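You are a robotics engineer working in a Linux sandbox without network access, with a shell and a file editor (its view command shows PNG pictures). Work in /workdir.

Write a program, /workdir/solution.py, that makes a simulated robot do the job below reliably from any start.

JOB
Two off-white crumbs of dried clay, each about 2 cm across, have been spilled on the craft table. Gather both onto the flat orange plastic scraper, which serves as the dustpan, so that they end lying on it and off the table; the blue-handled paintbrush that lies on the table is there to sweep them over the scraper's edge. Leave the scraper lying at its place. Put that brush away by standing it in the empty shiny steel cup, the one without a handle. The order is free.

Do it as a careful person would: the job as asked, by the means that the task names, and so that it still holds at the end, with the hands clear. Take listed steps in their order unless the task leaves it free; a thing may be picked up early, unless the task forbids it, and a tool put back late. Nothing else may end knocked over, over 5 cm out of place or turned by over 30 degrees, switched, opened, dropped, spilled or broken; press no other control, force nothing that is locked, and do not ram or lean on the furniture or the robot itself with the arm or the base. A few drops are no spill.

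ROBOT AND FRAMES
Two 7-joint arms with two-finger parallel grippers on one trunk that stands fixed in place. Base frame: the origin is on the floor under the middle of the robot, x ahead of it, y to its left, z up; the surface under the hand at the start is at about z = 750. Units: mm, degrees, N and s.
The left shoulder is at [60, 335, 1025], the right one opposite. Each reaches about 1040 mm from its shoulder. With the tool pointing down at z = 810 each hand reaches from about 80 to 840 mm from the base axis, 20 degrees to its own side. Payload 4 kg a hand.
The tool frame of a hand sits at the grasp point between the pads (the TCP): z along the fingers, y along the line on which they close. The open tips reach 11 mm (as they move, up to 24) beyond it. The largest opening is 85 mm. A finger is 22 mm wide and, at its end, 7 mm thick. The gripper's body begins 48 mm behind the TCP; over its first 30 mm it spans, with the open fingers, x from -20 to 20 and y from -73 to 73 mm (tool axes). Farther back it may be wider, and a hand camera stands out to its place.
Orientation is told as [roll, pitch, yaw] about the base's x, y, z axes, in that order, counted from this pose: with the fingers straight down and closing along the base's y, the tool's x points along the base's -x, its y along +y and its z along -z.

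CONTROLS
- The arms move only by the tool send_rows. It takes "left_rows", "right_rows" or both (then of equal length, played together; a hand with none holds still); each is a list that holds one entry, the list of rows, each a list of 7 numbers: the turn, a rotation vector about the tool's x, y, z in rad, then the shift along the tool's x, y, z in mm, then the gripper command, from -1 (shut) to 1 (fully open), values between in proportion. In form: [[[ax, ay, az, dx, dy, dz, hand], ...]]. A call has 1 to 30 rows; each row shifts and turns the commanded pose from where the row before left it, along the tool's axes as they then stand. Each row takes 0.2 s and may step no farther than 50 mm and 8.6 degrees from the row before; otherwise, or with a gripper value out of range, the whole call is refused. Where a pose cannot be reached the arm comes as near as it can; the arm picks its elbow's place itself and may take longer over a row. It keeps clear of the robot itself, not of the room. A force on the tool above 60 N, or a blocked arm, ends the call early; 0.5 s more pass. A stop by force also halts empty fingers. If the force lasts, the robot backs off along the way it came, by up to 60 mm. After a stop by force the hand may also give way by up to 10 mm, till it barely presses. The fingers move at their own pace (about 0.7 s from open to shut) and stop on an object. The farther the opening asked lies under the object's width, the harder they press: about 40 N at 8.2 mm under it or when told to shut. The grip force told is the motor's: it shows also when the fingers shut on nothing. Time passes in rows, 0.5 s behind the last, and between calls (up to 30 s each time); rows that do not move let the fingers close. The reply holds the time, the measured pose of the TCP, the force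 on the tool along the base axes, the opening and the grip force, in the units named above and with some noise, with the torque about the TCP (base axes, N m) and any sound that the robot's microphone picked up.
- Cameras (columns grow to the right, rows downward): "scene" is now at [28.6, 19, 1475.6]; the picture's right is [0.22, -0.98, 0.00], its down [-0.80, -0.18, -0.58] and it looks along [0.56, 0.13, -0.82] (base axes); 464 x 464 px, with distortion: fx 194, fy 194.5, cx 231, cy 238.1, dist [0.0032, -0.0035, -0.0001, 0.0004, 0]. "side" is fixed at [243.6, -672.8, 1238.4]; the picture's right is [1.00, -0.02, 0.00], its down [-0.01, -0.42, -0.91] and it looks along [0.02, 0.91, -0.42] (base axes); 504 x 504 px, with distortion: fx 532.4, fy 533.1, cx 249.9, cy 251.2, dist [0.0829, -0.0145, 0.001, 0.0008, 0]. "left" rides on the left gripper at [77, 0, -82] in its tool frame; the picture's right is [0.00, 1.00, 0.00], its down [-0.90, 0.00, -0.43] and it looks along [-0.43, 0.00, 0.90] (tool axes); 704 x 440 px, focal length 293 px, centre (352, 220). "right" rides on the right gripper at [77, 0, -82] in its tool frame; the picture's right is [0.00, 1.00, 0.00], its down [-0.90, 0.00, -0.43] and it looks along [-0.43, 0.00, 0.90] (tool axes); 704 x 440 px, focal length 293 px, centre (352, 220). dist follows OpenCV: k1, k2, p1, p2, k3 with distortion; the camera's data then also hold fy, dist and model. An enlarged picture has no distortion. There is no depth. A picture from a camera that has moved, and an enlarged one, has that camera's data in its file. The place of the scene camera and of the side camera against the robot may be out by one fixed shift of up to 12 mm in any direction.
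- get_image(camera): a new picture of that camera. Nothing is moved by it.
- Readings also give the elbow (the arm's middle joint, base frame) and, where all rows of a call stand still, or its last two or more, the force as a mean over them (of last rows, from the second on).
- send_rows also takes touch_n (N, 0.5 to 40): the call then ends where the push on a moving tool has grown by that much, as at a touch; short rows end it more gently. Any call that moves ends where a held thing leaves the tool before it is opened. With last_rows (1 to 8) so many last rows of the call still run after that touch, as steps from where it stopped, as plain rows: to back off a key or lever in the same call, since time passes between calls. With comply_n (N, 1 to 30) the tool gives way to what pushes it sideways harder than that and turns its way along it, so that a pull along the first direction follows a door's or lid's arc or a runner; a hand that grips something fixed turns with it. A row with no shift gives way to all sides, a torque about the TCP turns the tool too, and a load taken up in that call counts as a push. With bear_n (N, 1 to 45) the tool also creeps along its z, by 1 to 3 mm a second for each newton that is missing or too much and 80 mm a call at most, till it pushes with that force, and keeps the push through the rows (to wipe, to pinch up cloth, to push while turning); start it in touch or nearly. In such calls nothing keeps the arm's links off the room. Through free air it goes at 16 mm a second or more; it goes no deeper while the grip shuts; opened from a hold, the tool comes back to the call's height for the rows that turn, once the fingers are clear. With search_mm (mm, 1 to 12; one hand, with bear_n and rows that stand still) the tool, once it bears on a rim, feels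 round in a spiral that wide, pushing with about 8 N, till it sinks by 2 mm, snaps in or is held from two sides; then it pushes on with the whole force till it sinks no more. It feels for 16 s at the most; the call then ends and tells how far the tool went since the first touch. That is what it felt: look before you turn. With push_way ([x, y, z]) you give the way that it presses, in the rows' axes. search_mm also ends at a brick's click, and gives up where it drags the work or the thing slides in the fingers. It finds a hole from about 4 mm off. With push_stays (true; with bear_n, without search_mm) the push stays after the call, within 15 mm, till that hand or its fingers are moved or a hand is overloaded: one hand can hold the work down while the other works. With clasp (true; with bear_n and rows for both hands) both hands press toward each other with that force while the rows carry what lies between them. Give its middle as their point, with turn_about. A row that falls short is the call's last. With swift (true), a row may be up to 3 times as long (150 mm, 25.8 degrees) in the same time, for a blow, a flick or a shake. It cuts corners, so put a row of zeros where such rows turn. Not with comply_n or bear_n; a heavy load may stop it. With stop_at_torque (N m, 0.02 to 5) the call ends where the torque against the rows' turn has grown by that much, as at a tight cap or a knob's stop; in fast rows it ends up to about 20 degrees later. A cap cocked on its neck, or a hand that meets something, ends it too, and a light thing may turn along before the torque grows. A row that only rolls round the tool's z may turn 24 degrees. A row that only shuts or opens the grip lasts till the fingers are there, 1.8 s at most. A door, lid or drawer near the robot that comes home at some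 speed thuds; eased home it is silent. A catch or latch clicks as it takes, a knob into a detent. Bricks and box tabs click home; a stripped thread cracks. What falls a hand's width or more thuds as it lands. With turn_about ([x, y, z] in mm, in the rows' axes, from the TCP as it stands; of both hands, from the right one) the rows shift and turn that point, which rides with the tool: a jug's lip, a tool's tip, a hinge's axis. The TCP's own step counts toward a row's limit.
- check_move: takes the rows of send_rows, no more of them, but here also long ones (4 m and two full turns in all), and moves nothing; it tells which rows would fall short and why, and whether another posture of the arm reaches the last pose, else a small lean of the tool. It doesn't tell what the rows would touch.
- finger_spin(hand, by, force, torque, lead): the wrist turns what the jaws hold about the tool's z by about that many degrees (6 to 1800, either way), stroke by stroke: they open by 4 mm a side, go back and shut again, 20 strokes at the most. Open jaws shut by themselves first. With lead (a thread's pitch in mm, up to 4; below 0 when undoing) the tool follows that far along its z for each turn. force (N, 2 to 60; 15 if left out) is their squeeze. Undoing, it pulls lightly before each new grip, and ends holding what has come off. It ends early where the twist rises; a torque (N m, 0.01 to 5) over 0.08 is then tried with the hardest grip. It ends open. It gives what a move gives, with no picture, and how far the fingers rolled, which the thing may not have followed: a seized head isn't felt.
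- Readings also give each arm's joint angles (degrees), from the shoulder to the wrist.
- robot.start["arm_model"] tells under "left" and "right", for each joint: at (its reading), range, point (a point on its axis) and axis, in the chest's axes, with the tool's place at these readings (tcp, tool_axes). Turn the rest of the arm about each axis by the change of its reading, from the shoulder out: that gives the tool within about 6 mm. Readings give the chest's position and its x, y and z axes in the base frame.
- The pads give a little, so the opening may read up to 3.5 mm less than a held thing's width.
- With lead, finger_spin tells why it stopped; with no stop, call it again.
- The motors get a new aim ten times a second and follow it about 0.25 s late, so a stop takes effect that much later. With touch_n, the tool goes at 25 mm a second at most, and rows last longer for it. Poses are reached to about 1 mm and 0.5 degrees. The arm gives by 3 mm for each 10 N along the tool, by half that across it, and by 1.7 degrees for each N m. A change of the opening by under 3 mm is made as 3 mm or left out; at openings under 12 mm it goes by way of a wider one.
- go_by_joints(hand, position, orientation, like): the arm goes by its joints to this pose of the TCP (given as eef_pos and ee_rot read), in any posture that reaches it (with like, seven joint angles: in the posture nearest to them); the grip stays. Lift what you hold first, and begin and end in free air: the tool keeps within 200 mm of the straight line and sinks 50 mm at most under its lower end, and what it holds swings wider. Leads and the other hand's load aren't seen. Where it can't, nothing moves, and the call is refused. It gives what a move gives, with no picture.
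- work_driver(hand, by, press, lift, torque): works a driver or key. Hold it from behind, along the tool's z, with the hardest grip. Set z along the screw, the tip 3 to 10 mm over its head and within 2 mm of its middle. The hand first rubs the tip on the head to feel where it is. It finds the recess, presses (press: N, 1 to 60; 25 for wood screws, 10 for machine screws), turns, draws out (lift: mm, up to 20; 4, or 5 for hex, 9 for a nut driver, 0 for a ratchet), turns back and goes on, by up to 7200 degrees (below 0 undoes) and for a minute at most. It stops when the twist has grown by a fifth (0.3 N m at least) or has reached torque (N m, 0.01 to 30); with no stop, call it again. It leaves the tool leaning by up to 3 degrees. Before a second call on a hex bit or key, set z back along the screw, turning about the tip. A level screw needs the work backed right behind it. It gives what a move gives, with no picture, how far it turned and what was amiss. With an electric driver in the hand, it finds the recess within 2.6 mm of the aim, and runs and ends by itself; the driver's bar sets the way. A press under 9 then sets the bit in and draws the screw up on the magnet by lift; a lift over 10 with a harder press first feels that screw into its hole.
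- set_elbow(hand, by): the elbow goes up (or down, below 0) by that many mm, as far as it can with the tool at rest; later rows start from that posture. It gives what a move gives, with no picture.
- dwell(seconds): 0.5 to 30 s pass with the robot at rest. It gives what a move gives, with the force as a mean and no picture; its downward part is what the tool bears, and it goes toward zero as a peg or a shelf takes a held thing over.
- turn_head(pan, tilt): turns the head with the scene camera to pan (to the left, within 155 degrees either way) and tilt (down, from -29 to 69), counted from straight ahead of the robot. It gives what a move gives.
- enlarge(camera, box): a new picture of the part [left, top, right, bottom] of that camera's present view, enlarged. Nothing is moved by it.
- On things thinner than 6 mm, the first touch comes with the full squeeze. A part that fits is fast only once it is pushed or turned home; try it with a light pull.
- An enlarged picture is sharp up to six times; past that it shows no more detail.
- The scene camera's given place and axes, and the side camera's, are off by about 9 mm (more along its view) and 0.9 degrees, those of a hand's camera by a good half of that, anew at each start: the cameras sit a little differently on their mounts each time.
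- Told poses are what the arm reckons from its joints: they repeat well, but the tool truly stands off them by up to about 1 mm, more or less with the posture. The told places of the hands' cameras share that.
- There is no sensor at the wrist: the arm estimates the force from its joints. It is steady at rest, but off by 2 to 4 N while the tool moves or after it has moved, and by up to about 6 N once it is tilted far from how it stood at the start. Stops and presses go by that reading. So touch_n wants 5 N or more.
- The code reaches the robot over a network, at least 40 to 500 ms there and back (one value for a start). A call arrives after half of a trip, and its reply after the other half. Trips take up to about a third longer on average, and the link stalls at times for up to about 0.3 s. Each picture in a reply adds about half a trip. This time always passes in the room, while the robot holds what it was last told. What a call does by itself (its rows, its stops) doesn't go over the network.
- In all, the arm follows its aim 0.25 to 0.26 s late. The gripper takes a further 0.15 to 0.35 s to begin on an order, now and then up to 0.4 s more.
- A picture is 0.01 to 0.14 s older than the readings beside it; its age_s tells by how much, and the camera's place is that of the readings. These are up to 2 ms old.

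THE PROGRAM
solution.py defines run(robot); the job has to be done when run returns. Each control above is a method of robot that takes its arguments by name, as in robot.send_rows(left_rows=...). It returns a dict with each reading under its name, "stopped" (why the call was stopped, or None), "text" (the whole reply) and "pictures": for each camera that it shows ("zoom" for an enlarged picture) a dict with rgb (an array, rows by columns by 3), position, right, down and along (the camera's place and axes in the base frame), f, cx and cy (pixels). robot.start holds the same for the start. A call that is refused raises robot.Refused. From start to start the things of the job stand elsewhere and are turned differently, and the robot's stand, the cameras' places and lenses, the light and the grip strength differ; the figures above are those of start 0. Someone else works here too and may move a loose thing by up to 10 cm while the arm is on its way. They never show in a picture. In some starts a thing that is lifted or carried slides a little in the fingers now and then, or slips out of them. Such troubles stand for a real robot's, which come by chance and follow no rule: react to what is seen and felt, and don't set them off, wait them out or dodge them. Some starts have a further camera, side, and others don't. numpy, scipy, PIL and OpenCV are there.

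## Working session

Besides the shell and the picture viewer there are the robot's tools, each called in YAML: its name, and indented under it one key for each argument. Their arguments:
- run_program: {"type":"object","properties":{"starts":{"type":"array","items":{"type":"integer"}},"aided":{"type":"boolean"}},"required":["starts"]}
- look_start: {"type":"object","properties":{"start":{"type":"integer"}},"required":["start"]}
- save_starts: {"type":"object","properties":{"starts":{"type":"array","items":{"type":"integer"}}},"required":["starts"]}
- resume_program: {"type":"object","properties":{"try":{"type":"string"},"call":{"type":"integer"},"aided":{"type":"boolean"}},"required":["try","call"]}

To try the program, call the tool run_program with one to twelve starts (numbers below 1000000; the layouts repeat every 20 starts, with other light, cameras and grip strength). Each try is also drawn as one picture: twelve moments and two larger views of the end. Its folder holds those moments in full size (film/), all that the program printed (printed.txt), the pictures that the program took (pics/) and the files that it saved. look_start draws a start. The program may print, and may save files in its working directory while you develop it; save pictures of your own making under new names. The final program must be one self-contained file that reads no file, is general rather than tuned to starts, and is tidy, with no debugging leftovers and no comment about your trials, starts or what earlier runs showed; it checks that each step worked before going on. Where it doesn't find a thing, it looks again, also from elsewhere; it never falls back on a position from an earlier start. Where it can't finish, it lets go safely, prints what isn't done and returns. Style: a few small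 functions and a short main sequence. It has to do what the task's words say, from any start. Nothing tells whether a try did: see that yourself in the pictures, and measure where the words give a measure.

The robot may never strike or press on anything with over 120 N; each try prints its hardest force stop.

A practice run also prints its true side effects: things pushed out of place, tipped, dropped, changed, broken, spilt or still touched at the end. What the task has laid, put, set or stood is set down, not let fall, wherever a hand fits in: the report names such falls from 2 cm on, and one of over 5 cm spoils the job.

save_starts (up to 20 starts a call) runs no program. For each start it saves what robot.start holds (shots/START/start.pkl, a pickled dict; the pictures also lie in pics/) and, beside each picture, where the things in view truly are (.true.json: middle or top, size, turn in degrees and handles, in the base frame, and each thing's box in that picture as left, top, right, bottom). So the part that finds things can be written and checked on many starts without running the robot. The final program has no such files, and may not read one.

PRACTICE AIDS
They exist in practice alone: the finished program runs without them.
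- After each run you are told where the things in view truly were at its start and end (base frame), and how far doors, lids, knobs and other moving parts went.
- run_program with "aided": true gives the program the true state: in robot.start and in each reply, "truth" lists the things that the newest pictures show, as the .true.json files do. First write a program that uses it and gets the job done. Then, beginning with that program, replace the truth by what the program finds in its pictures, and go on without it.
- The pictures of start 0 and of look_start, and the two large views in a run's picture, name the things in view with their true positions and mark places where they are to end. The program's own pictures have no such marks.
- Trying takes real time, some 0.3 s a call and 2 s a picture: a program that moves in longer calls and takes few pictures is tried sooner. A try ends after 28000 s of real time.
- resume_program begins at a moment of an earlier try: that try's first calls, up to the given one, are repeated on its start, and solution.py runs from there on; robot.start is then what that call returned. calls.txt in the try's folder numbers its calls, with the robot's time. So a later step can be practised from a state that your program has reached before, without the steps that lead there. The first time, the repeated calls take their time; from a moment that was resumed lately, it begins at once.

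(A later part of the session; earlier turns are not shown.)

View /workdir/dev/m1.png

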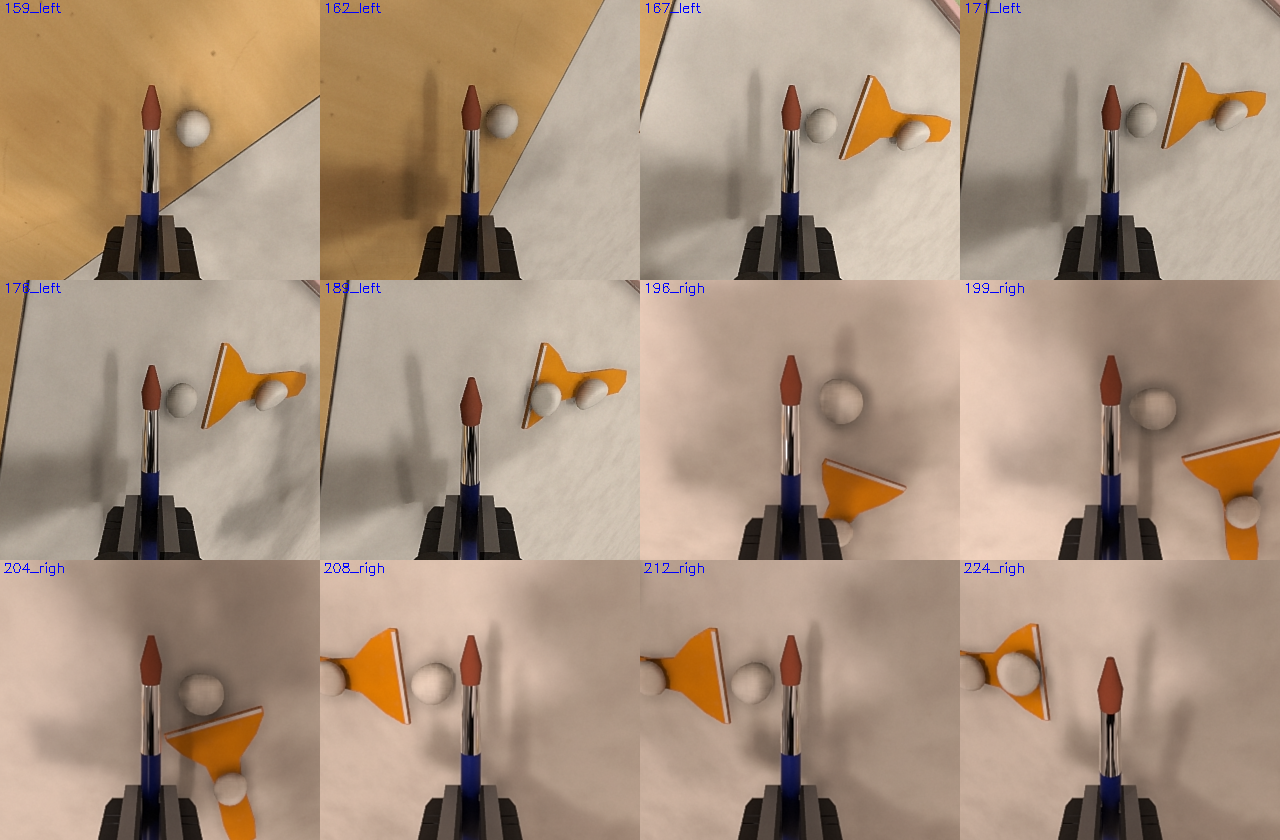

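run_program:
  starts: [40012,51813,62614,73415,84216,95017,15818,26619,370287,481344,592466,603571]

```text
start 40012: the program ran to its end; ended at 353 s after 265 calls; force stops 0; side effects: none; picture: runs/057_start40012/film.png
truly, at the start (base frame, mm): blue paintbrush middle [506.0, -321.0, 754.0], turned -97.0 degrees; clay crumb middle [528.0, 182.0, 757.0], turned -56.0 degrees; orange plastic scraper middle [324.0, -356.0, 751.0], turned -122.0 degrees; clay crumb middle [311.0, -26.0, 756.0], turned -2.0 degrees; steel tool cup middle [607.0, 214.0, 795.0], turned 94.0 degrees; clay berry pot middle [713.0, -278.0, 775.0], turned 170.0 degrees; checked drying tray middle [710.0, -290.0, 754.0], turned 90.0 degrees; clay pebble pot middle [719.0, -334.0, 775.0], turned 130.0 degrees; clay flower pot middle [725.0, -390.0, 775.0], turned 90.0 degrees; unpainted puppy figurine middle [688.0, -500.0, 776.0], turned 100.0 degrees; black saucepan middle [855.0, -71.0, 817.0], turned -36.0 degrees; patterned mug middle [620.0, 413.0, 797.0], turned 150.0 degrees; peach clay ball middle [712.0, 260.0, 765.0]
truly, at the end (base frame, mm): blue paintbrush middle [615.0, 233.0, 825.0], turned 73.0 degrees; clay crumb middle [342.0, -327.0, 759.0], turned -32.0 degrees; orange plastic scraper middle [324.0, -357.0, 751.0], turned -122.0 degrees; clay crumb middle [327.0, -353.0, 759.0], turned -32.0 degrees; steel tool cup middle [607.0, 214.0, 795.0], turned 94.0 degrees; pink needle tool middle [400.0, 599.0, 753.0], turned 90.0 degrees; clear clay press plate middle [618.0, 575.0, 767.0], turned 98.0 degrees; grey work tile middle [650.0, -650.0, 753.0], turned 85.0 degrees; patterned mug middle [620.0, 413.0, 797.0], turned 150.0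 degrees; unpainted puppy figurine middle [688.0, -500.0, 776.0], turned 100.0 degrees
truly, parts that move: long-nose pliers handle turns from 0 (shut) to 14 (open) degrees: -0 at the start, -0 to -0 on the way, -0 at the end; spray button slides from 0 (shut) to 4 (open) mm: -0 at the start, -0 to -0 on the way, -0 at the end

start 51813: the program ran to its end; ended at 338 s after 191 calls; force stops 0; side effects: none; picture: runs/057_start51813/film.png
truly, at the start (base frame, mm): blue paintbrush middle [520.0, 33.0, 754.0], turned 6.0 degrees; clay crumb middle [360.0, 139.0, 757.0], turned -133.0 degrees; orange plastic scraper middle [356.0, -123.0, 751.0], turned 114.0 degrees; clay crumb middle [441.0, -156.0, 756.0], turned 87.0 degrees; steel tool cup middle [546.0, 253.0, 795.0], turned -54.0 degrees; patterned mug middle [620.0, 414.0, 797.0], turned 150.0 degrees; peach clay ball middle [712.0, 261.0, 765.0]; yellow clay punch middle [722.0, 328.0, 763.0], turned 90.0 degrees; red clay punch middle [727.0, 317.0, 763.0], turned 90.0 degrees; small wire coil middle [714.0, 258.0, 755.0], turned 90.0 degrees; small clear box middle [725.0, 322.0, 759.0], turned 125.0 degrees; long-nose pliers handle middle [774.0, 344.0, 755.0], turned to -0.0 degrees (shut 0.0, open 14.0); sealed white clay pack middle [731.0, 470.0, 757.0]; white clay disc middle [748.0, 183.0, 754.0]; long-nose pliers middle [758.0, 380.0, 755.0], turned 2.0 degrees; clear clay press plate middle [618.0, 575.0, 767.0], turned 98.0 degrees
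truly, at the end (base frame, mm): blue paintbrush middle [543.0, 275.0, 825.0], turned 103.0 degrees; clay crumb middle [366.0, -158.0, 759.0], turned -170.0 degrees; orange plastic scraper middle [358.0, -124.0, 751.0], turned 114.0 degrees; clay crumb middle [358.0, -131.0, 758.0], turned -26.0 degrees; steel tool cup middle [546.0, 254.0, 795.0], turned -53.0 degrees; pink needle tool middle [400.0, 599.0, 753.0], turned 90.0 degrees; clear clay press plate middle [618.0, 575.0, 767.0], turned 98.0 degrees; grey work tile middle [650.0, -650.0, 753.0], turned 85.0 degrees; patterned mug middle [620.0, 414.0, 797.0], turned 150.0 degrees
truly, parts that move: long-nose pliers handle turns from 0 (shut) to 14 (open) degrees: -0 at the start, -0 to -0 on the way, -0 at the end

start 62614: the program ran to its end; ended at 307 s after 194 calls; force stops 0; side effects: none; picture: runs/057_start62614/film.png
truly, at the start (base frame, mm): blue paintbrush middle [345.0, 95.0, 754.0], turned 123.0 degrees; clay crumb middle [333.0, -60.0, 757.0], turned 142.0 degrees; orange plastic scraper middle [529.0, -231.0, 751.0], turned 88.0 degrees; clay crumb middle [531.0, -343.0, 756.0], turned -6.0 degrees; steel tool cup middle [582.0, 200.0, 795.0], turned 104.0 degrees; patterned mug middle [620.0, 364.0, 797.0], turned 150.0 degrees; peach clay ball middle [712.0, 211.0, 765.0]
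truly, at the end (base frame, mm): blue paintbrush middle [605.0, 193.0, 825.0], turned -10.0 degrees; clay crumb middle [534.0, -261.0, 759.0], turned -74.0 degrees; orange plastic scraper middle [531.0, -232.0, 751.0], turned 88.0 degrees; clay crumb middle [532.0, -241.0, 758.0], turned -33.0 degrees; steel tool cup middle [585.0, 199.0, 795.0], turned 106.0 degrees; pink needle tool middle [400.0, 549.0, 753.0], turned 90.0 degrees; clear clay press plate middle [618.0, 525.0, 767.0], turned 98.0 degrees; grey work tile middle [650.0, -700.0, 753.0], turned 85.0 degrees; unpainted puppy figurine middle [688.0, -550.0, 776.0], turned 100.0 degrees; white paint tube middle [640.0, 798.0, 751.0], turned 85.0 degrees
truly, parts that move: long-nose pliers handle turns from 0 (shut) to 14 (open) degrees: -0 at the start, -0 to -0 on the way, -0 at the end

start 73415: the program ran to its end; ended at 437 s after 293 calls; force stops 0; side effects: none; picture: runs/057_start73415/film.png
truly, at the start (base frame, mm): blue paintbrush middle [567.0, 30.0, 754.0], turned 114.0 degrees; clay crumb middle [359.0, -43.0, 757.0], turned -152.0 degrees; orange plastic scraper middle [507.0, -402.0, 751.0], turned -70.0 degrees; clay crumb middle [328.0, -296.0, 756.0], turned 84.0 degrees; steel tool cup middle [570.0, 180.0, 795.0], turned 90.0 degrees
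truly, at the end (base frame, mm): blue paintbrush middle [578.0, 199.0, 825.0], turned 63.0 degrees; clay crumb middle [493.0, -377.0, 759.0], turned 155.0 degrees; orange plastic scraper middle [508.0, -404.0, 751.0], turned -70.0 degrees; clay crumb middle [513.0, -415.0, 758.0], turned -94.0 degrees; steel tool cup middle [570.0, 180.0, 795.0], turned 90.0 degrees; pink needle tool middle [350.0, 599.0, 753.0], turned 90.0 degrees; clear clay press plate middle [568.0, 575.0, 767.0], turned 98.0 degrees; grey work tile middle [600.0, -650.0, 753.0], turned 85.0 degrees; patterned mug middle [570.0, 414.0, 797.0], turned 150.0 degrees; unpainted puppy figurine middle [638.0, -500.0, 776.0], turned 100.0 degrees; thick wire coil middle [692.0, 632.0, 755.0], turned 90.0 degrees
truly, parts that move: long-nose pliers handle turns from 0 (shut) to 14 (open) degrees: -0 at the start, -0 to -0 on the way, -0 at the end; round-nose pliers handle turns from 0 (shut) to 17 (open) degrees: -0 at the start, -0 to -0 on the way, -0 at the end; spray button slides from 0 (shut) to 4 (open) mm: -0 at the start, -0 to -0 on the way, -0 at the end

start 84216: the program ran to its end; ended at 420 s after 317 calls; force stops 0; side effects: none; picture: runs/057_start84216/film.png
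truly, at the start (base frame, mm): blue paintbrush middle [390.0, 1.0, 754.0], turned 105.0 degrees; clay crumb middle [553.0, -270.0, 757.0], turned -112.0 degrees; orange plastic scraper middle [559.0, -65.0, 751.0], turned 171.0 degrees; clay crumb middle [250.0, -142.0, 756.0], turned -167.0 degrees; steel tool cup middle [485.0, 56.0, 795.0], turned 56.0 degrees; clay berry pot middle [663.0, -328.0, 775.0], turned 170.0 degrees; clay pebble pot middle [669.0, -384.0, 775.0], turned 130.0 degrees; checked drying tray middle [660.0, -340.0, 754.0], turned 90.0 degrees; clay flower pot middle [675.0, -440.0, 775.0], turned 90.0 degrees; unpainted puppy figurine middle [638.0, -550.0, 776.0], turned 100.0 degrees; black saucepan middle [805.0, -121.0, 817.0], turned -36.0 degrees
truly, at the end (base frame, mm): blue paintbrush middle [467.0, 82.0, 837.0], turned 120.0 degrees; clay crumb middle [562.0, -67.0, 759.0], turned -96.0 degrees; orange plastic scraper middle [558.0, -64.0, 751.0], turned 171.0 degrees; clay crumb middle [595.0, -67.0, 758.0], turned 16.0 degrees; steel tool cup middle [485.0, 56.0, 795.0], turned 56.0 degrees; pink needle tool middle [350.0, 549.0, 753.0], turned 90.0 degrees; clear clay press plate middle [568.0, 525.0, 767.0], turned 98.0 degrees; grey work tile middle [600.0, -700.0, 753.0], turned 85.0 degrees; unpainted puppy figurine middle [638.0, -550.0, 776.0], turned 100.0 degrees; white paint tube middle [590.0, 798.0, 751.0], turned 85.0 degrees; sky blue paint tube middle [629.0, 798.0, 751.0], turned 85.0 degrees; patterned mug middle [570.0, 364.0, 797.0], turned 150.0 degrees; thick wire coil middle [692.0, 582.0, 755.0], turned 90.0 degrees
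truly, parts that move: long-nose pliers handle turns from 0 (shut) to 14 (open) degrees: -0 at the start, -0 to -0 on the way, -0 at the end

start 95017: the program ran to its end; ended at 931 s after 459 calls; force stops 0; side effects: none; picture: runs/057_start95017/film.png
truly, at the start (base frame, mm): blue paintbrush middle [312.0, -79.0, 754.0], turned -99.0 degrees; clay crumb middle [411.0, -24.0, 757.0], turned -151.0 degrees; orange plastic scraper middle [501.0, -49.0, 751.0], turned -7.0 degrees; clay crumb middle [271.0, -209.0, 756.0], turned 19.0 degrees; steel tool cup middle [460.0, 317.0, 795.0], turned -25.0 degrees; clay berry pot middle [613.0, -228.0, 775.0], turned 170.0 degrees; clay pebble pot middle [619.0, -284.0, 775.0], turned 130.0 degrees; checked drying tray middle [610.0, -240.0, 754.0], turned 90.0 degrees; crumpled tissue middle [632.0, 176.0, 760.0]; peach clay ball middle [612.0, 310.0, 765.0]; clay flower pot middle [625.0, -340.0, 775.0], turned 90.0 degrees; small wire coil middle [614.0, 308.0, 755.0], turned 90.0 degrees; white clay disc middle [648.0, 233.0, 754.0]
truly, at the end (base frame, mm): blue paintbrush middle [312.0, -79.0, 754.0], turned -99.0 degrees; clay crumb middle [411.0, -24.0, 757.0], turned -151.0 degrees; orange plastic scraper middle [500.0, -44.0, 751.0], turned -7.0 degrees; clay crumb middle [271.0, -209.0, 756.0], turned 19.0 degrees; steel tool cup middle [460.0, 317.0, 795.0], turned -25.0 degrees; pink needle tool middle [300.0, 649.0, 753.0], turned 90.0 degrees; clear clay press plate middle [518.0, 625.0, 767.0], turned 98.0 degrees; grey work tile middle [550.0, -600.0, 753.0], turned 85.0 degrees; patterned mug middle [520.0, 463.0, 797.0], turned 150.0 degrees; unpainted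 puppy figurine middle [588.0, -450.0, 776.0], turned 100.0 degrees; thick wire coil middle [642.0, 682.0, 755.0], turned 90.0 degrees; sealed white clay pack middle [632.0, 519.0, 757.0]; white paint tube middle [540.0, 898.0, 751.0], turned 85.0 degrees; sky blue paint tube middle [579.0, 898.0, 751.0], turned 85.0 degrees
truly, parts that move: long-nose pliers handle turns from 0 (shut) to 14 (open) degrees: -0 at the start, -0 to -0 on the way, -0 at the end
Not done: gathering the crumbs onto the scraper (the brush is not where it should be).
Not done: standing the brush in the cup (the brush is not where it should be).

start 15818: the program ran to its end; ended at 286 s after 173 calls; force stops 0; side effects: none; picture: runs/057_start15818/film.png
truly, at the start (base frame, mm): blue paintbrush middle [357.0, 92.0, 754.0], turned -163.0 degrees; clay crumb middle [620.0, -108.0, 757.0], turned 5.0 degrees; orange plastic scraper middle [387.0, -203.0, 751.0], turned 162.0 degrees; clay crumb middle [540.0, -106.0, 756.0], turned -59.0 degrees; steel tool cup middle [578.0, 94.0, 795.0], turned -171.0 degrees
truly, at the end (base frame, mm): blue paintbrush middle [605.0, 77.0, 837.0], turned -30.0 degrees; clay crumb middle [416.0, -221.0, 759.0], turned -162.0 degrees; orange plastic scraper middle [387.0, -204.0, 751.0], turned 162.0 degrees; clay crumb middle [396.0, -207.0, 759.0], turned -126.0 degrees; steel tool cup middle [578.0, 94.0, 795.0], turned -171.0 degrees; pink needle tool middle [400.0, 599.0, 753.0], turned 90.0 degrees; clear clay press plate middle [618.0, 575.0, 767.0], turned 98.0 degrees; grey work tile middle [650.0, -650.0, 753.0], turned 85.0 degrees; patterned mug middle [620.0, 413.0, 797.0], turned 150.0 degrees

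start 26619: the program ran to its end; ended at 357 s after 231 calls; force stops 0; side effects: none; picture: runs/057_start26619/film.png
truly, at the start (base frame, mm): blue paintbrush middle [359.0, 141.0, 754.0], turned 91.0 degrees; clay crumb middle [488.0, 199.0, 757.0], turned -147.0 degrees; orange plastic scraper middle [309.0, -187.0, 751.0], turned 123.0 degrees; clay crumb middle [261.0, 92.0, 756.0], turned 123.0 degrees; steel tool cup middle [549.0, 73.0, 795.0], turned 171.0 degrees; patterned mug middle [570.0, 413.0, 797.0], turned 150.0 degrees
truly, at the end (base frame, mm): blue paintbrush middle [568.0, 59.0, 825.0], turned -28.0 degrees; clay crumb middle [328.0, -219.0, 759.0], turned -94.0 degrees; orange plastic scraper middle [309.0, -189.0, 751.0], turned 123.0 degrees; clay crumb middle [311.0, -193.0, 758.0], turned -27.0 degrees; steel tool cup middle [551.0, 71.0, 795.0], turned 174.0 degrees; pink needle tool middle [350.0, 599.0, 753.0], turned 90.0 degrees; clear clay press plate middle [568.0, 575.0, 767.0], turned 98.0 degrees; grey work tile middle [600.0, -650.0, 753.0], turned 85.0 degrees; patterned mug middle [570.0, 413.0, 797.0], turned 150.0 degrees; unpainted puppy figurine middle [638.0, -500.0, 776.0], turned 100.0 degrees; white paint tube middle [590.0, 848.0, 751.0], turned 85.0 degrees; thick wire coil middle [692.0, 632.0, 755.0], turned 90.0 degrees
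truly, parts that move: long-nose pliers handle turns from 0 (shut) to 14 (open) degrees: -0 at the start, -0 to -0 on the way, -0 at the end; spray button slides from 0 (shut) to 4 (open) mm: -0 at the start, -0 to -0 on the way, -0 at the end

start 370287: the program ran to its end; ended at 374 s after 235 calls; force stops 0; side effects: none; picture: runs/057_start370287/film.png
truly, at the start (base frame, mm): blue paintbrush middle [599.0, -56.0, 754.0], turned 59.0 degrees; clay crumb middle [385.0, -55.0, 757.0], turned -112.0 degrees; orange plastic scraper middle [591.0, -246.0, 751.0], turned -78.0 degrees; clay crumb middle [346.0, 53.0, 756.0], turned -60.0 degrees; steel tool cup middle [555.0, 167.0, 795.0], turned 133.0 degrees; patterned mug middle [620.0, 414.0, 797.0], turned 150.0 degrees; peach clay ball middle [712.0, 261.0, 765.0]
truly, at the end (base frame, mm): blue paintbrush middle [546.0, 136.0, 837.0], turned -105.0 degrees; clay crumb middle [590.0, -236.0, 761.0], turned 100.0 degrees; orange plastic scraper middle [591.0, -247.0, 751.0], turned -78.0 degrees; clay crumb middle [580.0, -211.0, 758.0], turned 146.0 degrees; steel tool cup middle [555.0, 166.0, 795.0], turned 133.0 degrees; pink needle tool middle [400.0, 599.0, 753.0], turned 90.0 degrees; clear clay press plate middle [618.0, 575.0, 767.0], turned 98.0 degrees; grey work tile middle [650.0, -650.0, 753.0], turned 85.0 degrees; patterned mug middle [620.0, 414.0, 797.0], turned 150.0 degrees
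truly, parts that move: long-nose pliers handle turns from 0 (shut) to 14 (open) degrees: -0 at the start, -0 to -0 on the way, -0 at the end; spray button slides from 0 (shut) to 4 (open) mm: -0 at the start, -0 to -0 on the way, -0 at the end

start 481344: the program ran to its end; ended at 339 s after 227 calls; force stops 0; side effects: none; picture: runs/057_start481344/film.png
truly, at the start (base frame, mm): blue paintbrush middle [577.0, 6.0, 754.0], turned 70.0 degrees; clay crumb middle [314.0, 57.0, 757.0], turned 78.0 degrees; orange plastic scraper middle [436.0, -269.0, 751.0], turned 164.0 degrees; clay crumb middle [423.0, -140.0, 756.0], turned -125.0 degrees; steel tool cup middle [494.0, 225.0, 795.0], turned 20.0 degrees; clay berry pot middle [663.0, -228.0, 775.0], turned 170.0 degrees; clay pebble pot middle [669.0, -284.0, 775.0], turned 130.0 degrees; clay flower pot middle [675.0, -340.0, 775.0], turned 90.0 degrees; checked drying tray middle [660.0, -240.0, 754.0], turned 90.0 degrees; crumpled tissue middle [682.0, 176.0, 760.0]; unpainted puppy figurine middle [638.0, -450.0, 776.0], turned 100.0 degrees; peach clay ball middle [662.0, 311.0, 765.0]; white clay disc middle [698.0, 233.0, 754.0]; small wire coil middle [664.0, 308.0, 755.0], turned 90.0 degrees; black saucepan middle [805.0, -21.0, 817.0], turned -36.0 degrees; white tile middle [738.0, 22.0, 755.0], turned 93.0 degrees
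truly, at the end (base frame, mm): blue paintbrush middle [478.0, 253.0, 837.0], turned 120.0 degrees; clay crumb middle [466.0, -275.0, 759.0], turned 38.0 degrees; orange plastic scraper middle [437.0, -269.0, 751.0], turned 165.0 degrees; clay crumb middle [442.0, -272.0, 758.0], turned -17.0 degrees; steel tool cup middle [494.0, 225.0, 795.0], turned 20.0 degrees; pink needle tool middle [350.0, 649.0, 753.0], turned 90.0 degrees; clear clay press plate middle [568.0, 625.0, 767.0], turned 98.0 degrees; grey work tile middle [600.0, -600.0, 753.0], turned 85.0 degrees; patterned mug middle [570.0, 464.0, 797.0], turned 150.0 degrees; unpainted puppy figurine middle [638.0, -450.0, 776.0], turned 100.0 degrees; thick wire coil middle [692.0, 682.0, 755.0], turned 90.0 degrees; sealed white clay pack middle [681.0, 520.0, 757.0]
truly, parts that move: long-nose pliers handle turns from 0 (shut) to 14 (open) degrees: -0 at the start, -0 to -0 on the way, -0 at the end

start 592466: the program ran to its end; ended at 790 s after 528 calls; force stops 0; side effects: none; picture: runs/057_start592466/film.png
truly, at the start (base frame, mm): blue paintbrush middle [366.0, 219.0, 754.0], turned 97.0 degrees; clay crumb middle [238.0, 39.0, 757.0], turned 176.0 degrees; orange plastic scraper middle [278.0, -201.0, 751.0], turned -18.0 degrees; clay crumb middle [268.0, 128.0, 756.0], turned 148.0 degrees; steel tool cup middle [475.0, 248.0, 795.0], turned 131.0 degrees; patterned mug middle [520.0, 414.0, 797.0], turned 150.0 degrees; clear clay press plate middle [518.0, 575.0, 767.0], turned 98.0 degrees; yellow clay punch middle [622.0, 328.0, 763.0], turned 90.0 degrees; sealed white clay pack middle [631.0, 470.0, 757.0]; red clay punch middle [627.0,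 316.0, 763.0], turned 90.0 degrees; small clear box middle [625.0, 322.0, 759.0], turned 125.0 degrees; peach clay ball middle [612.0, 261.0, 765.0]
truly, at the end (base frame, mm): blue paintbrush middle [479.0, 268.0, 825.0], turned 79.0 degrees; clay crumb middle [256.0, -196.0, 759.0], turned -177.0 degrees; orange plastic scraper middle [280.0, -203.0, 751.0], turned -18.0 degrees; clay crumb middle [273.0, -200.0, 759.0], turned 46.0 degrees; steel tool cup middle [475.0, 248.0, 795.0], turned 131.0 degrees; pink needle tool middle [300.0, 599.0, 753.0], turned 90.0 degrees; clear clay press plate middle [518.0, 575.0, 767.0], turned 98.0 degrees; grey work tile middle [550.0, -650.0, 753.0], turned 85.0 degrees; unpainted puppy figurine middle [588.0, -500.0, 776.0], turned 100.0 degrees; patterned mug middle [520.0, 414.0, 797.0], turned 150.0 degrees; white paint tube middle [540.0, 848.0, 751.0], turned 85.0 degrees; thick wire coil middle [642.0, 632.0, 755.0], turned 90.0 degrees; sky blue paint tube middle [579.0, 848.0, 751.0], turned 85.0 degrees; sealed white clay pack middle [631.0, 470.0, 757.0]; cobalt paint tube middle [617.0, 848.0, 751.0], turned 85.0 degrees
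truly, parts that move: long-nose pliers handle turns from 0 (shut) to 14 (open) degrees: -0 at the start, -0 to -0 on the way, -0 at the end

start 603571: the program ran to its end; ended at 564 s after 333 calls; force stops 0; side effects: none; picture: runs/057_start603571/film.png
truly, at the start (base frame, mm): blue paintbrush middle [323.0, 84.0, 754.0], turned 101.0 degrees; clay crumb middle [436.0, -118.0, 757.0], turned 171.0 degrees; orange plastic scraper middle [505.0, -215.0, 751.0], turned 3.0 degrees; clay crumb middle [481.0, -331.0, 756.0], turned 11.0 degrees; steel tool cup middle [552.0, 0.0, 795.0], turned 94.0 degrees; crumpled tissue middle [682.0, 76.0, 760.0]; white clay disc middle [698.0, 133.0, 754.0]; black saucepan middle [805.0, -121.0, 817.0], turned -36.0 degrees; peach clay ball middle [662.0, 211.0, 765.0]; small wire coil middle [664.0, 208.0, 755.0], turned 90.0 degrees; white tile middle [738.0, -78.0, 755.0], turned 93.0 degrees; spray button middle [849.0, 159.0, 849.0], slid to -0.0 (shut 0.0, open 4.0); clay berry pot middle [663.0, -328.0, 775.0], turned 170.0 degrees; clay pebble pot middle [669.0, -384.0, 775.0], turned 130.0 degrees; spray head middle [849.0, 159.0, 798.0], turned 90.0 degrees; red clay punch middle [677.0, 267.0, 763.0], turned 90.0 degrees
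truly, at the end (base frame, mm): blue paintbrush middle [574.0, 23.0, 837.0], turned 45.0 degrees; clay crumb middle [503.0, -211.0, 759.0], turned 80.0 degrees; orange plastic scraper middle [506.0, -212.0, 751.0], turned 4.0 degrees; clay crumb middle [477.0, -217.0, 759.0], turned -98.0 degrees; steel tool cup middle [552.0, 0.0, 795.0], turned 94.0 degrees; pink needle tool middle [350.0, 549.0, 753.0], turned 90.0 degrees; clear clay press plate middle [568.0, 525.0, 767.0], turned 98.0 degrees; grey work tile middle [600.0, -700.0, 753.0], turned 85.0 degrees; unpainted puppy figurine middle [638.0, -550.0, 776.0], turned 100.0 degrees; patterned mug middle [570.0, 364.0, 797.0], turned 150.0 degrees; thick wire coil middle [692.0, 582.0, 755.0], turned 90.0 degrees
truly, parts that move: spray button slides from 0 (shut) to 4 (open) mm: -0 at the start, -0 to -0 on the way, -0 at the end; long-nose pliers handle turns from 0 (shut) to 14 (open) degrees: -0 at the start, -0 to -0 on the way, -0 at the end
```

View /workdir/runs/057_start95017/film.png

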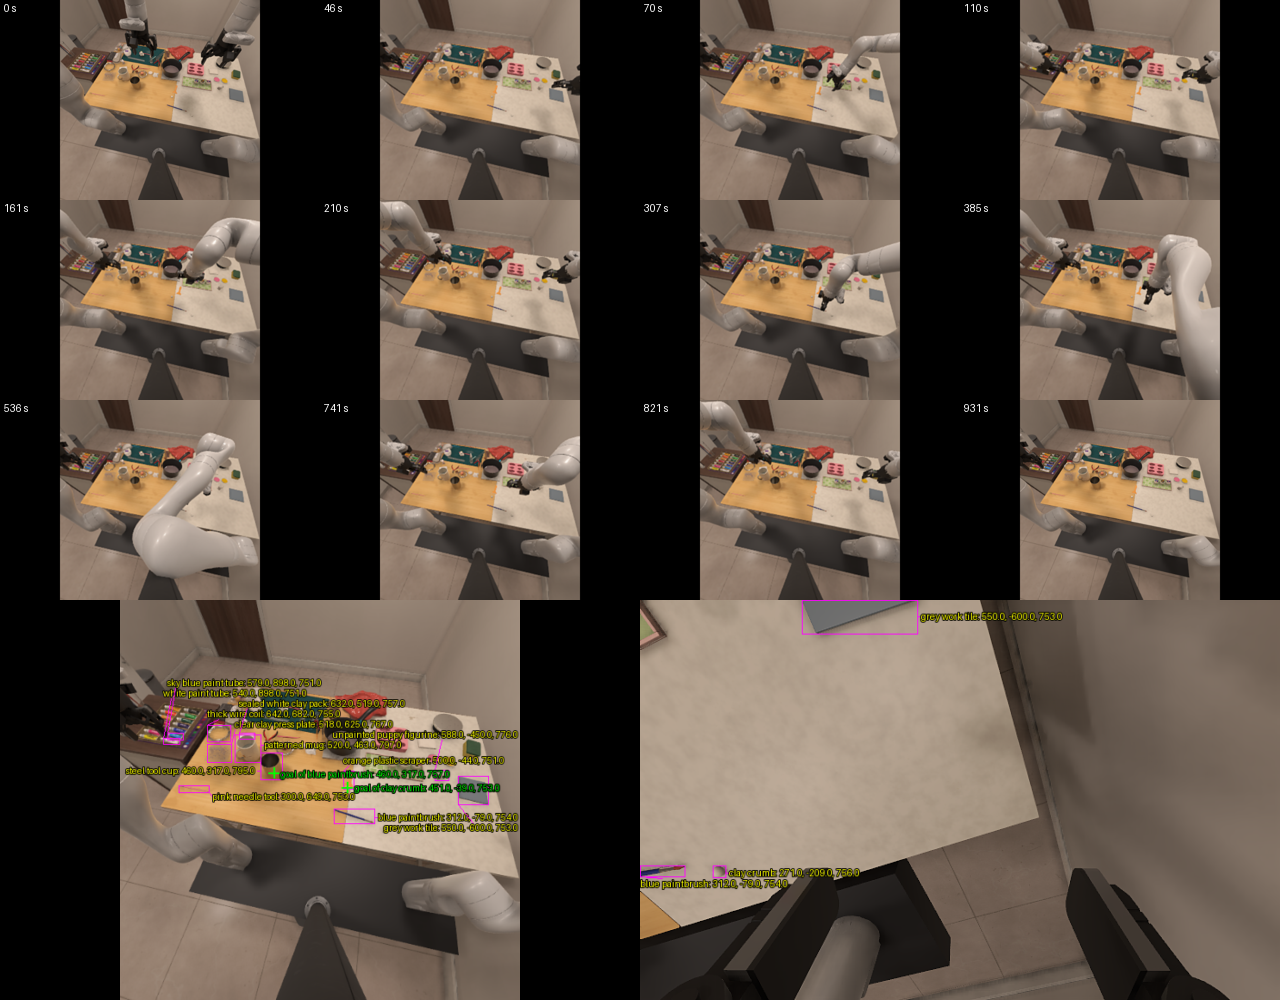

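```bash
cd /workdir; ls dev; cat dev/build.sh; ls runs/057_start95017/pics/*.png | xargs -n1 basename | tr '\n' ' '
```

```text
R.npy
a_base.py
b_see.py
build.sh
c_plan.py
cal_probe.py
cams.py
cands.pkl
chk.py
common.py
d_steps.py
debug_043.py
e1.py
e10_tail.py
e2.py
e3.py
e4.py
e5.py
e6.py
e7.py
e8.py
e9_tail.py
ed.py
entries.sh
es.py
ev.py
ev2.py
ev3.py
ev4.py
evp.py
evq.py
evr.py
evs.py
evt.py
exp.sh
exp10.sh
fail.py
final_039.py
final_044.py
final_055.py
good_028.py
good_031.py
good_032.py
good_043.py
lib0.py
lk.py
lm.py
m1.png
m2.png
marks.pkl
mkpatch.py
mkset.py
mkset12.py
mont.py
p1.py
p2.py
p3.py
p4.py
p5.py
pm.py
pm2.py
probe.py
probe.sh
pup.py
rig.py
rig.sh
rs.py
show.sh
sim.py
sim2.pkl
sim2.py
sim3.out
sim3.pkl
sim3.py
src_044
summ.py
sv.py
t1.py
t10.py
t11.py
t12.py
t13.py
t14.py
t15.py
t16.py
t17.py
t18.py
t19.py
t2.py
t20.py
t21.py
t22.py
t23.py
t24.py
t25.py
t26.py
t27.py
t28.py
t29.py
t3.py
t30.py
t31.py
t32.py
t33.py
t34.py
t35.py
t36.py
t37.py
t38.py
t39.py
t4.py
t5.py
t6.py
t7.py
t8.py
t9.py
variants.py
y_variants.py
z_debug.py
cd /workdir; cat dev/[a-d]_*.py > solution.py; [ "$1" = final ] || cat dev/z_debug.py >> solution.py; python -m py_compile solution.py && wc -l solution.py
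000_left.png 000_right.png 000_scene.png 000_side.png 005_right.png 007_right.png 010_right.png 013_left.png 015_left.png 018_left.png 023_right.png 036_right.png 043_right.png 046_right.png 051_right.png 054_right.png 057_right.png 059_left.png 062_left.png 064_left.png 068_right.png 071_right.png 073_right.png 076_left.png 078_left.png 081_left.png 087_right.png 090_right.png 096_right.png 098_right.png 100_right.png 103_left.png 105_left.png 107_left.png 113_right.png 116_right.png 121_right.png 123_right.png 126_right.png 128_left.png 130_left.png 132_left.png 136_left.png 138_left.png 140_left.png 143_right.png 145_right.png 147_right.png 153_right.png 156_right.png 161_right.png 163_right.png 165_right.png 167_left.png 170_left.png 172_left.png 178_right.png 181_right.png 185_right.png 187_right.png 190_right.png 192_left.png 194_left.png 196_left.png 200_right.png 202_right.png 204_right.png 206_left.png 208_left.png 211_left.png 216_right.png 219_right.png 224_right.png 226_right.png 228_right.png 230_left.png 233_left.png 235_left.png 240_right.png 243_right.png 248_right.png 250_right.png 252_right.png 254_left.png 256_left.png 258_left.png 262_right.png 264_right.png 266_right.png 268_left.png 270_left.png 273_left.png 278_right.png 281_right.png 285_right.png 297_right.png 302_right.png 305_right.png 310_right.png 312_right.png 314_right.png 316_left.png 318_left.png 321_left.png 326_right.png 329_right.png 333_right.png 335_right.png 337_right.png 340_left.png 342_left.png 344_left.png 347_left.png 349_left.png 351_left.png 353_right.png 356_right.png 358_right.png 363_right.png 366_right.png 370_right.png 372_right.png 375_right.png 377_left.png 379_left.png 381_left.png 386_right.png 389_right.png 394_right.png 396_right.png 398_right.png 400_left.png 402_left.png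 404_left.png 407_left.png 409_left.png 411_left.png 414_right.png 416_right.png 418_right.png 423_right.png 426_right.png 430_right.png 432_right.png 435_right.png 437_left.png 439_left.png 441_left.png 446_right.png 449_right.png 453_right.png 455_right.png 458_right.png 460_left.png 462_left.png 464_left.png 467_left.png 469_left.png 471_left.png 473_right.png 475_right.png 477_right.png 483_right.png 486_right.png 490_right.png 492_right.png 494_right.png 496_left.png 498_left.png 500_left.png 506_right.png 509_right.png 
```

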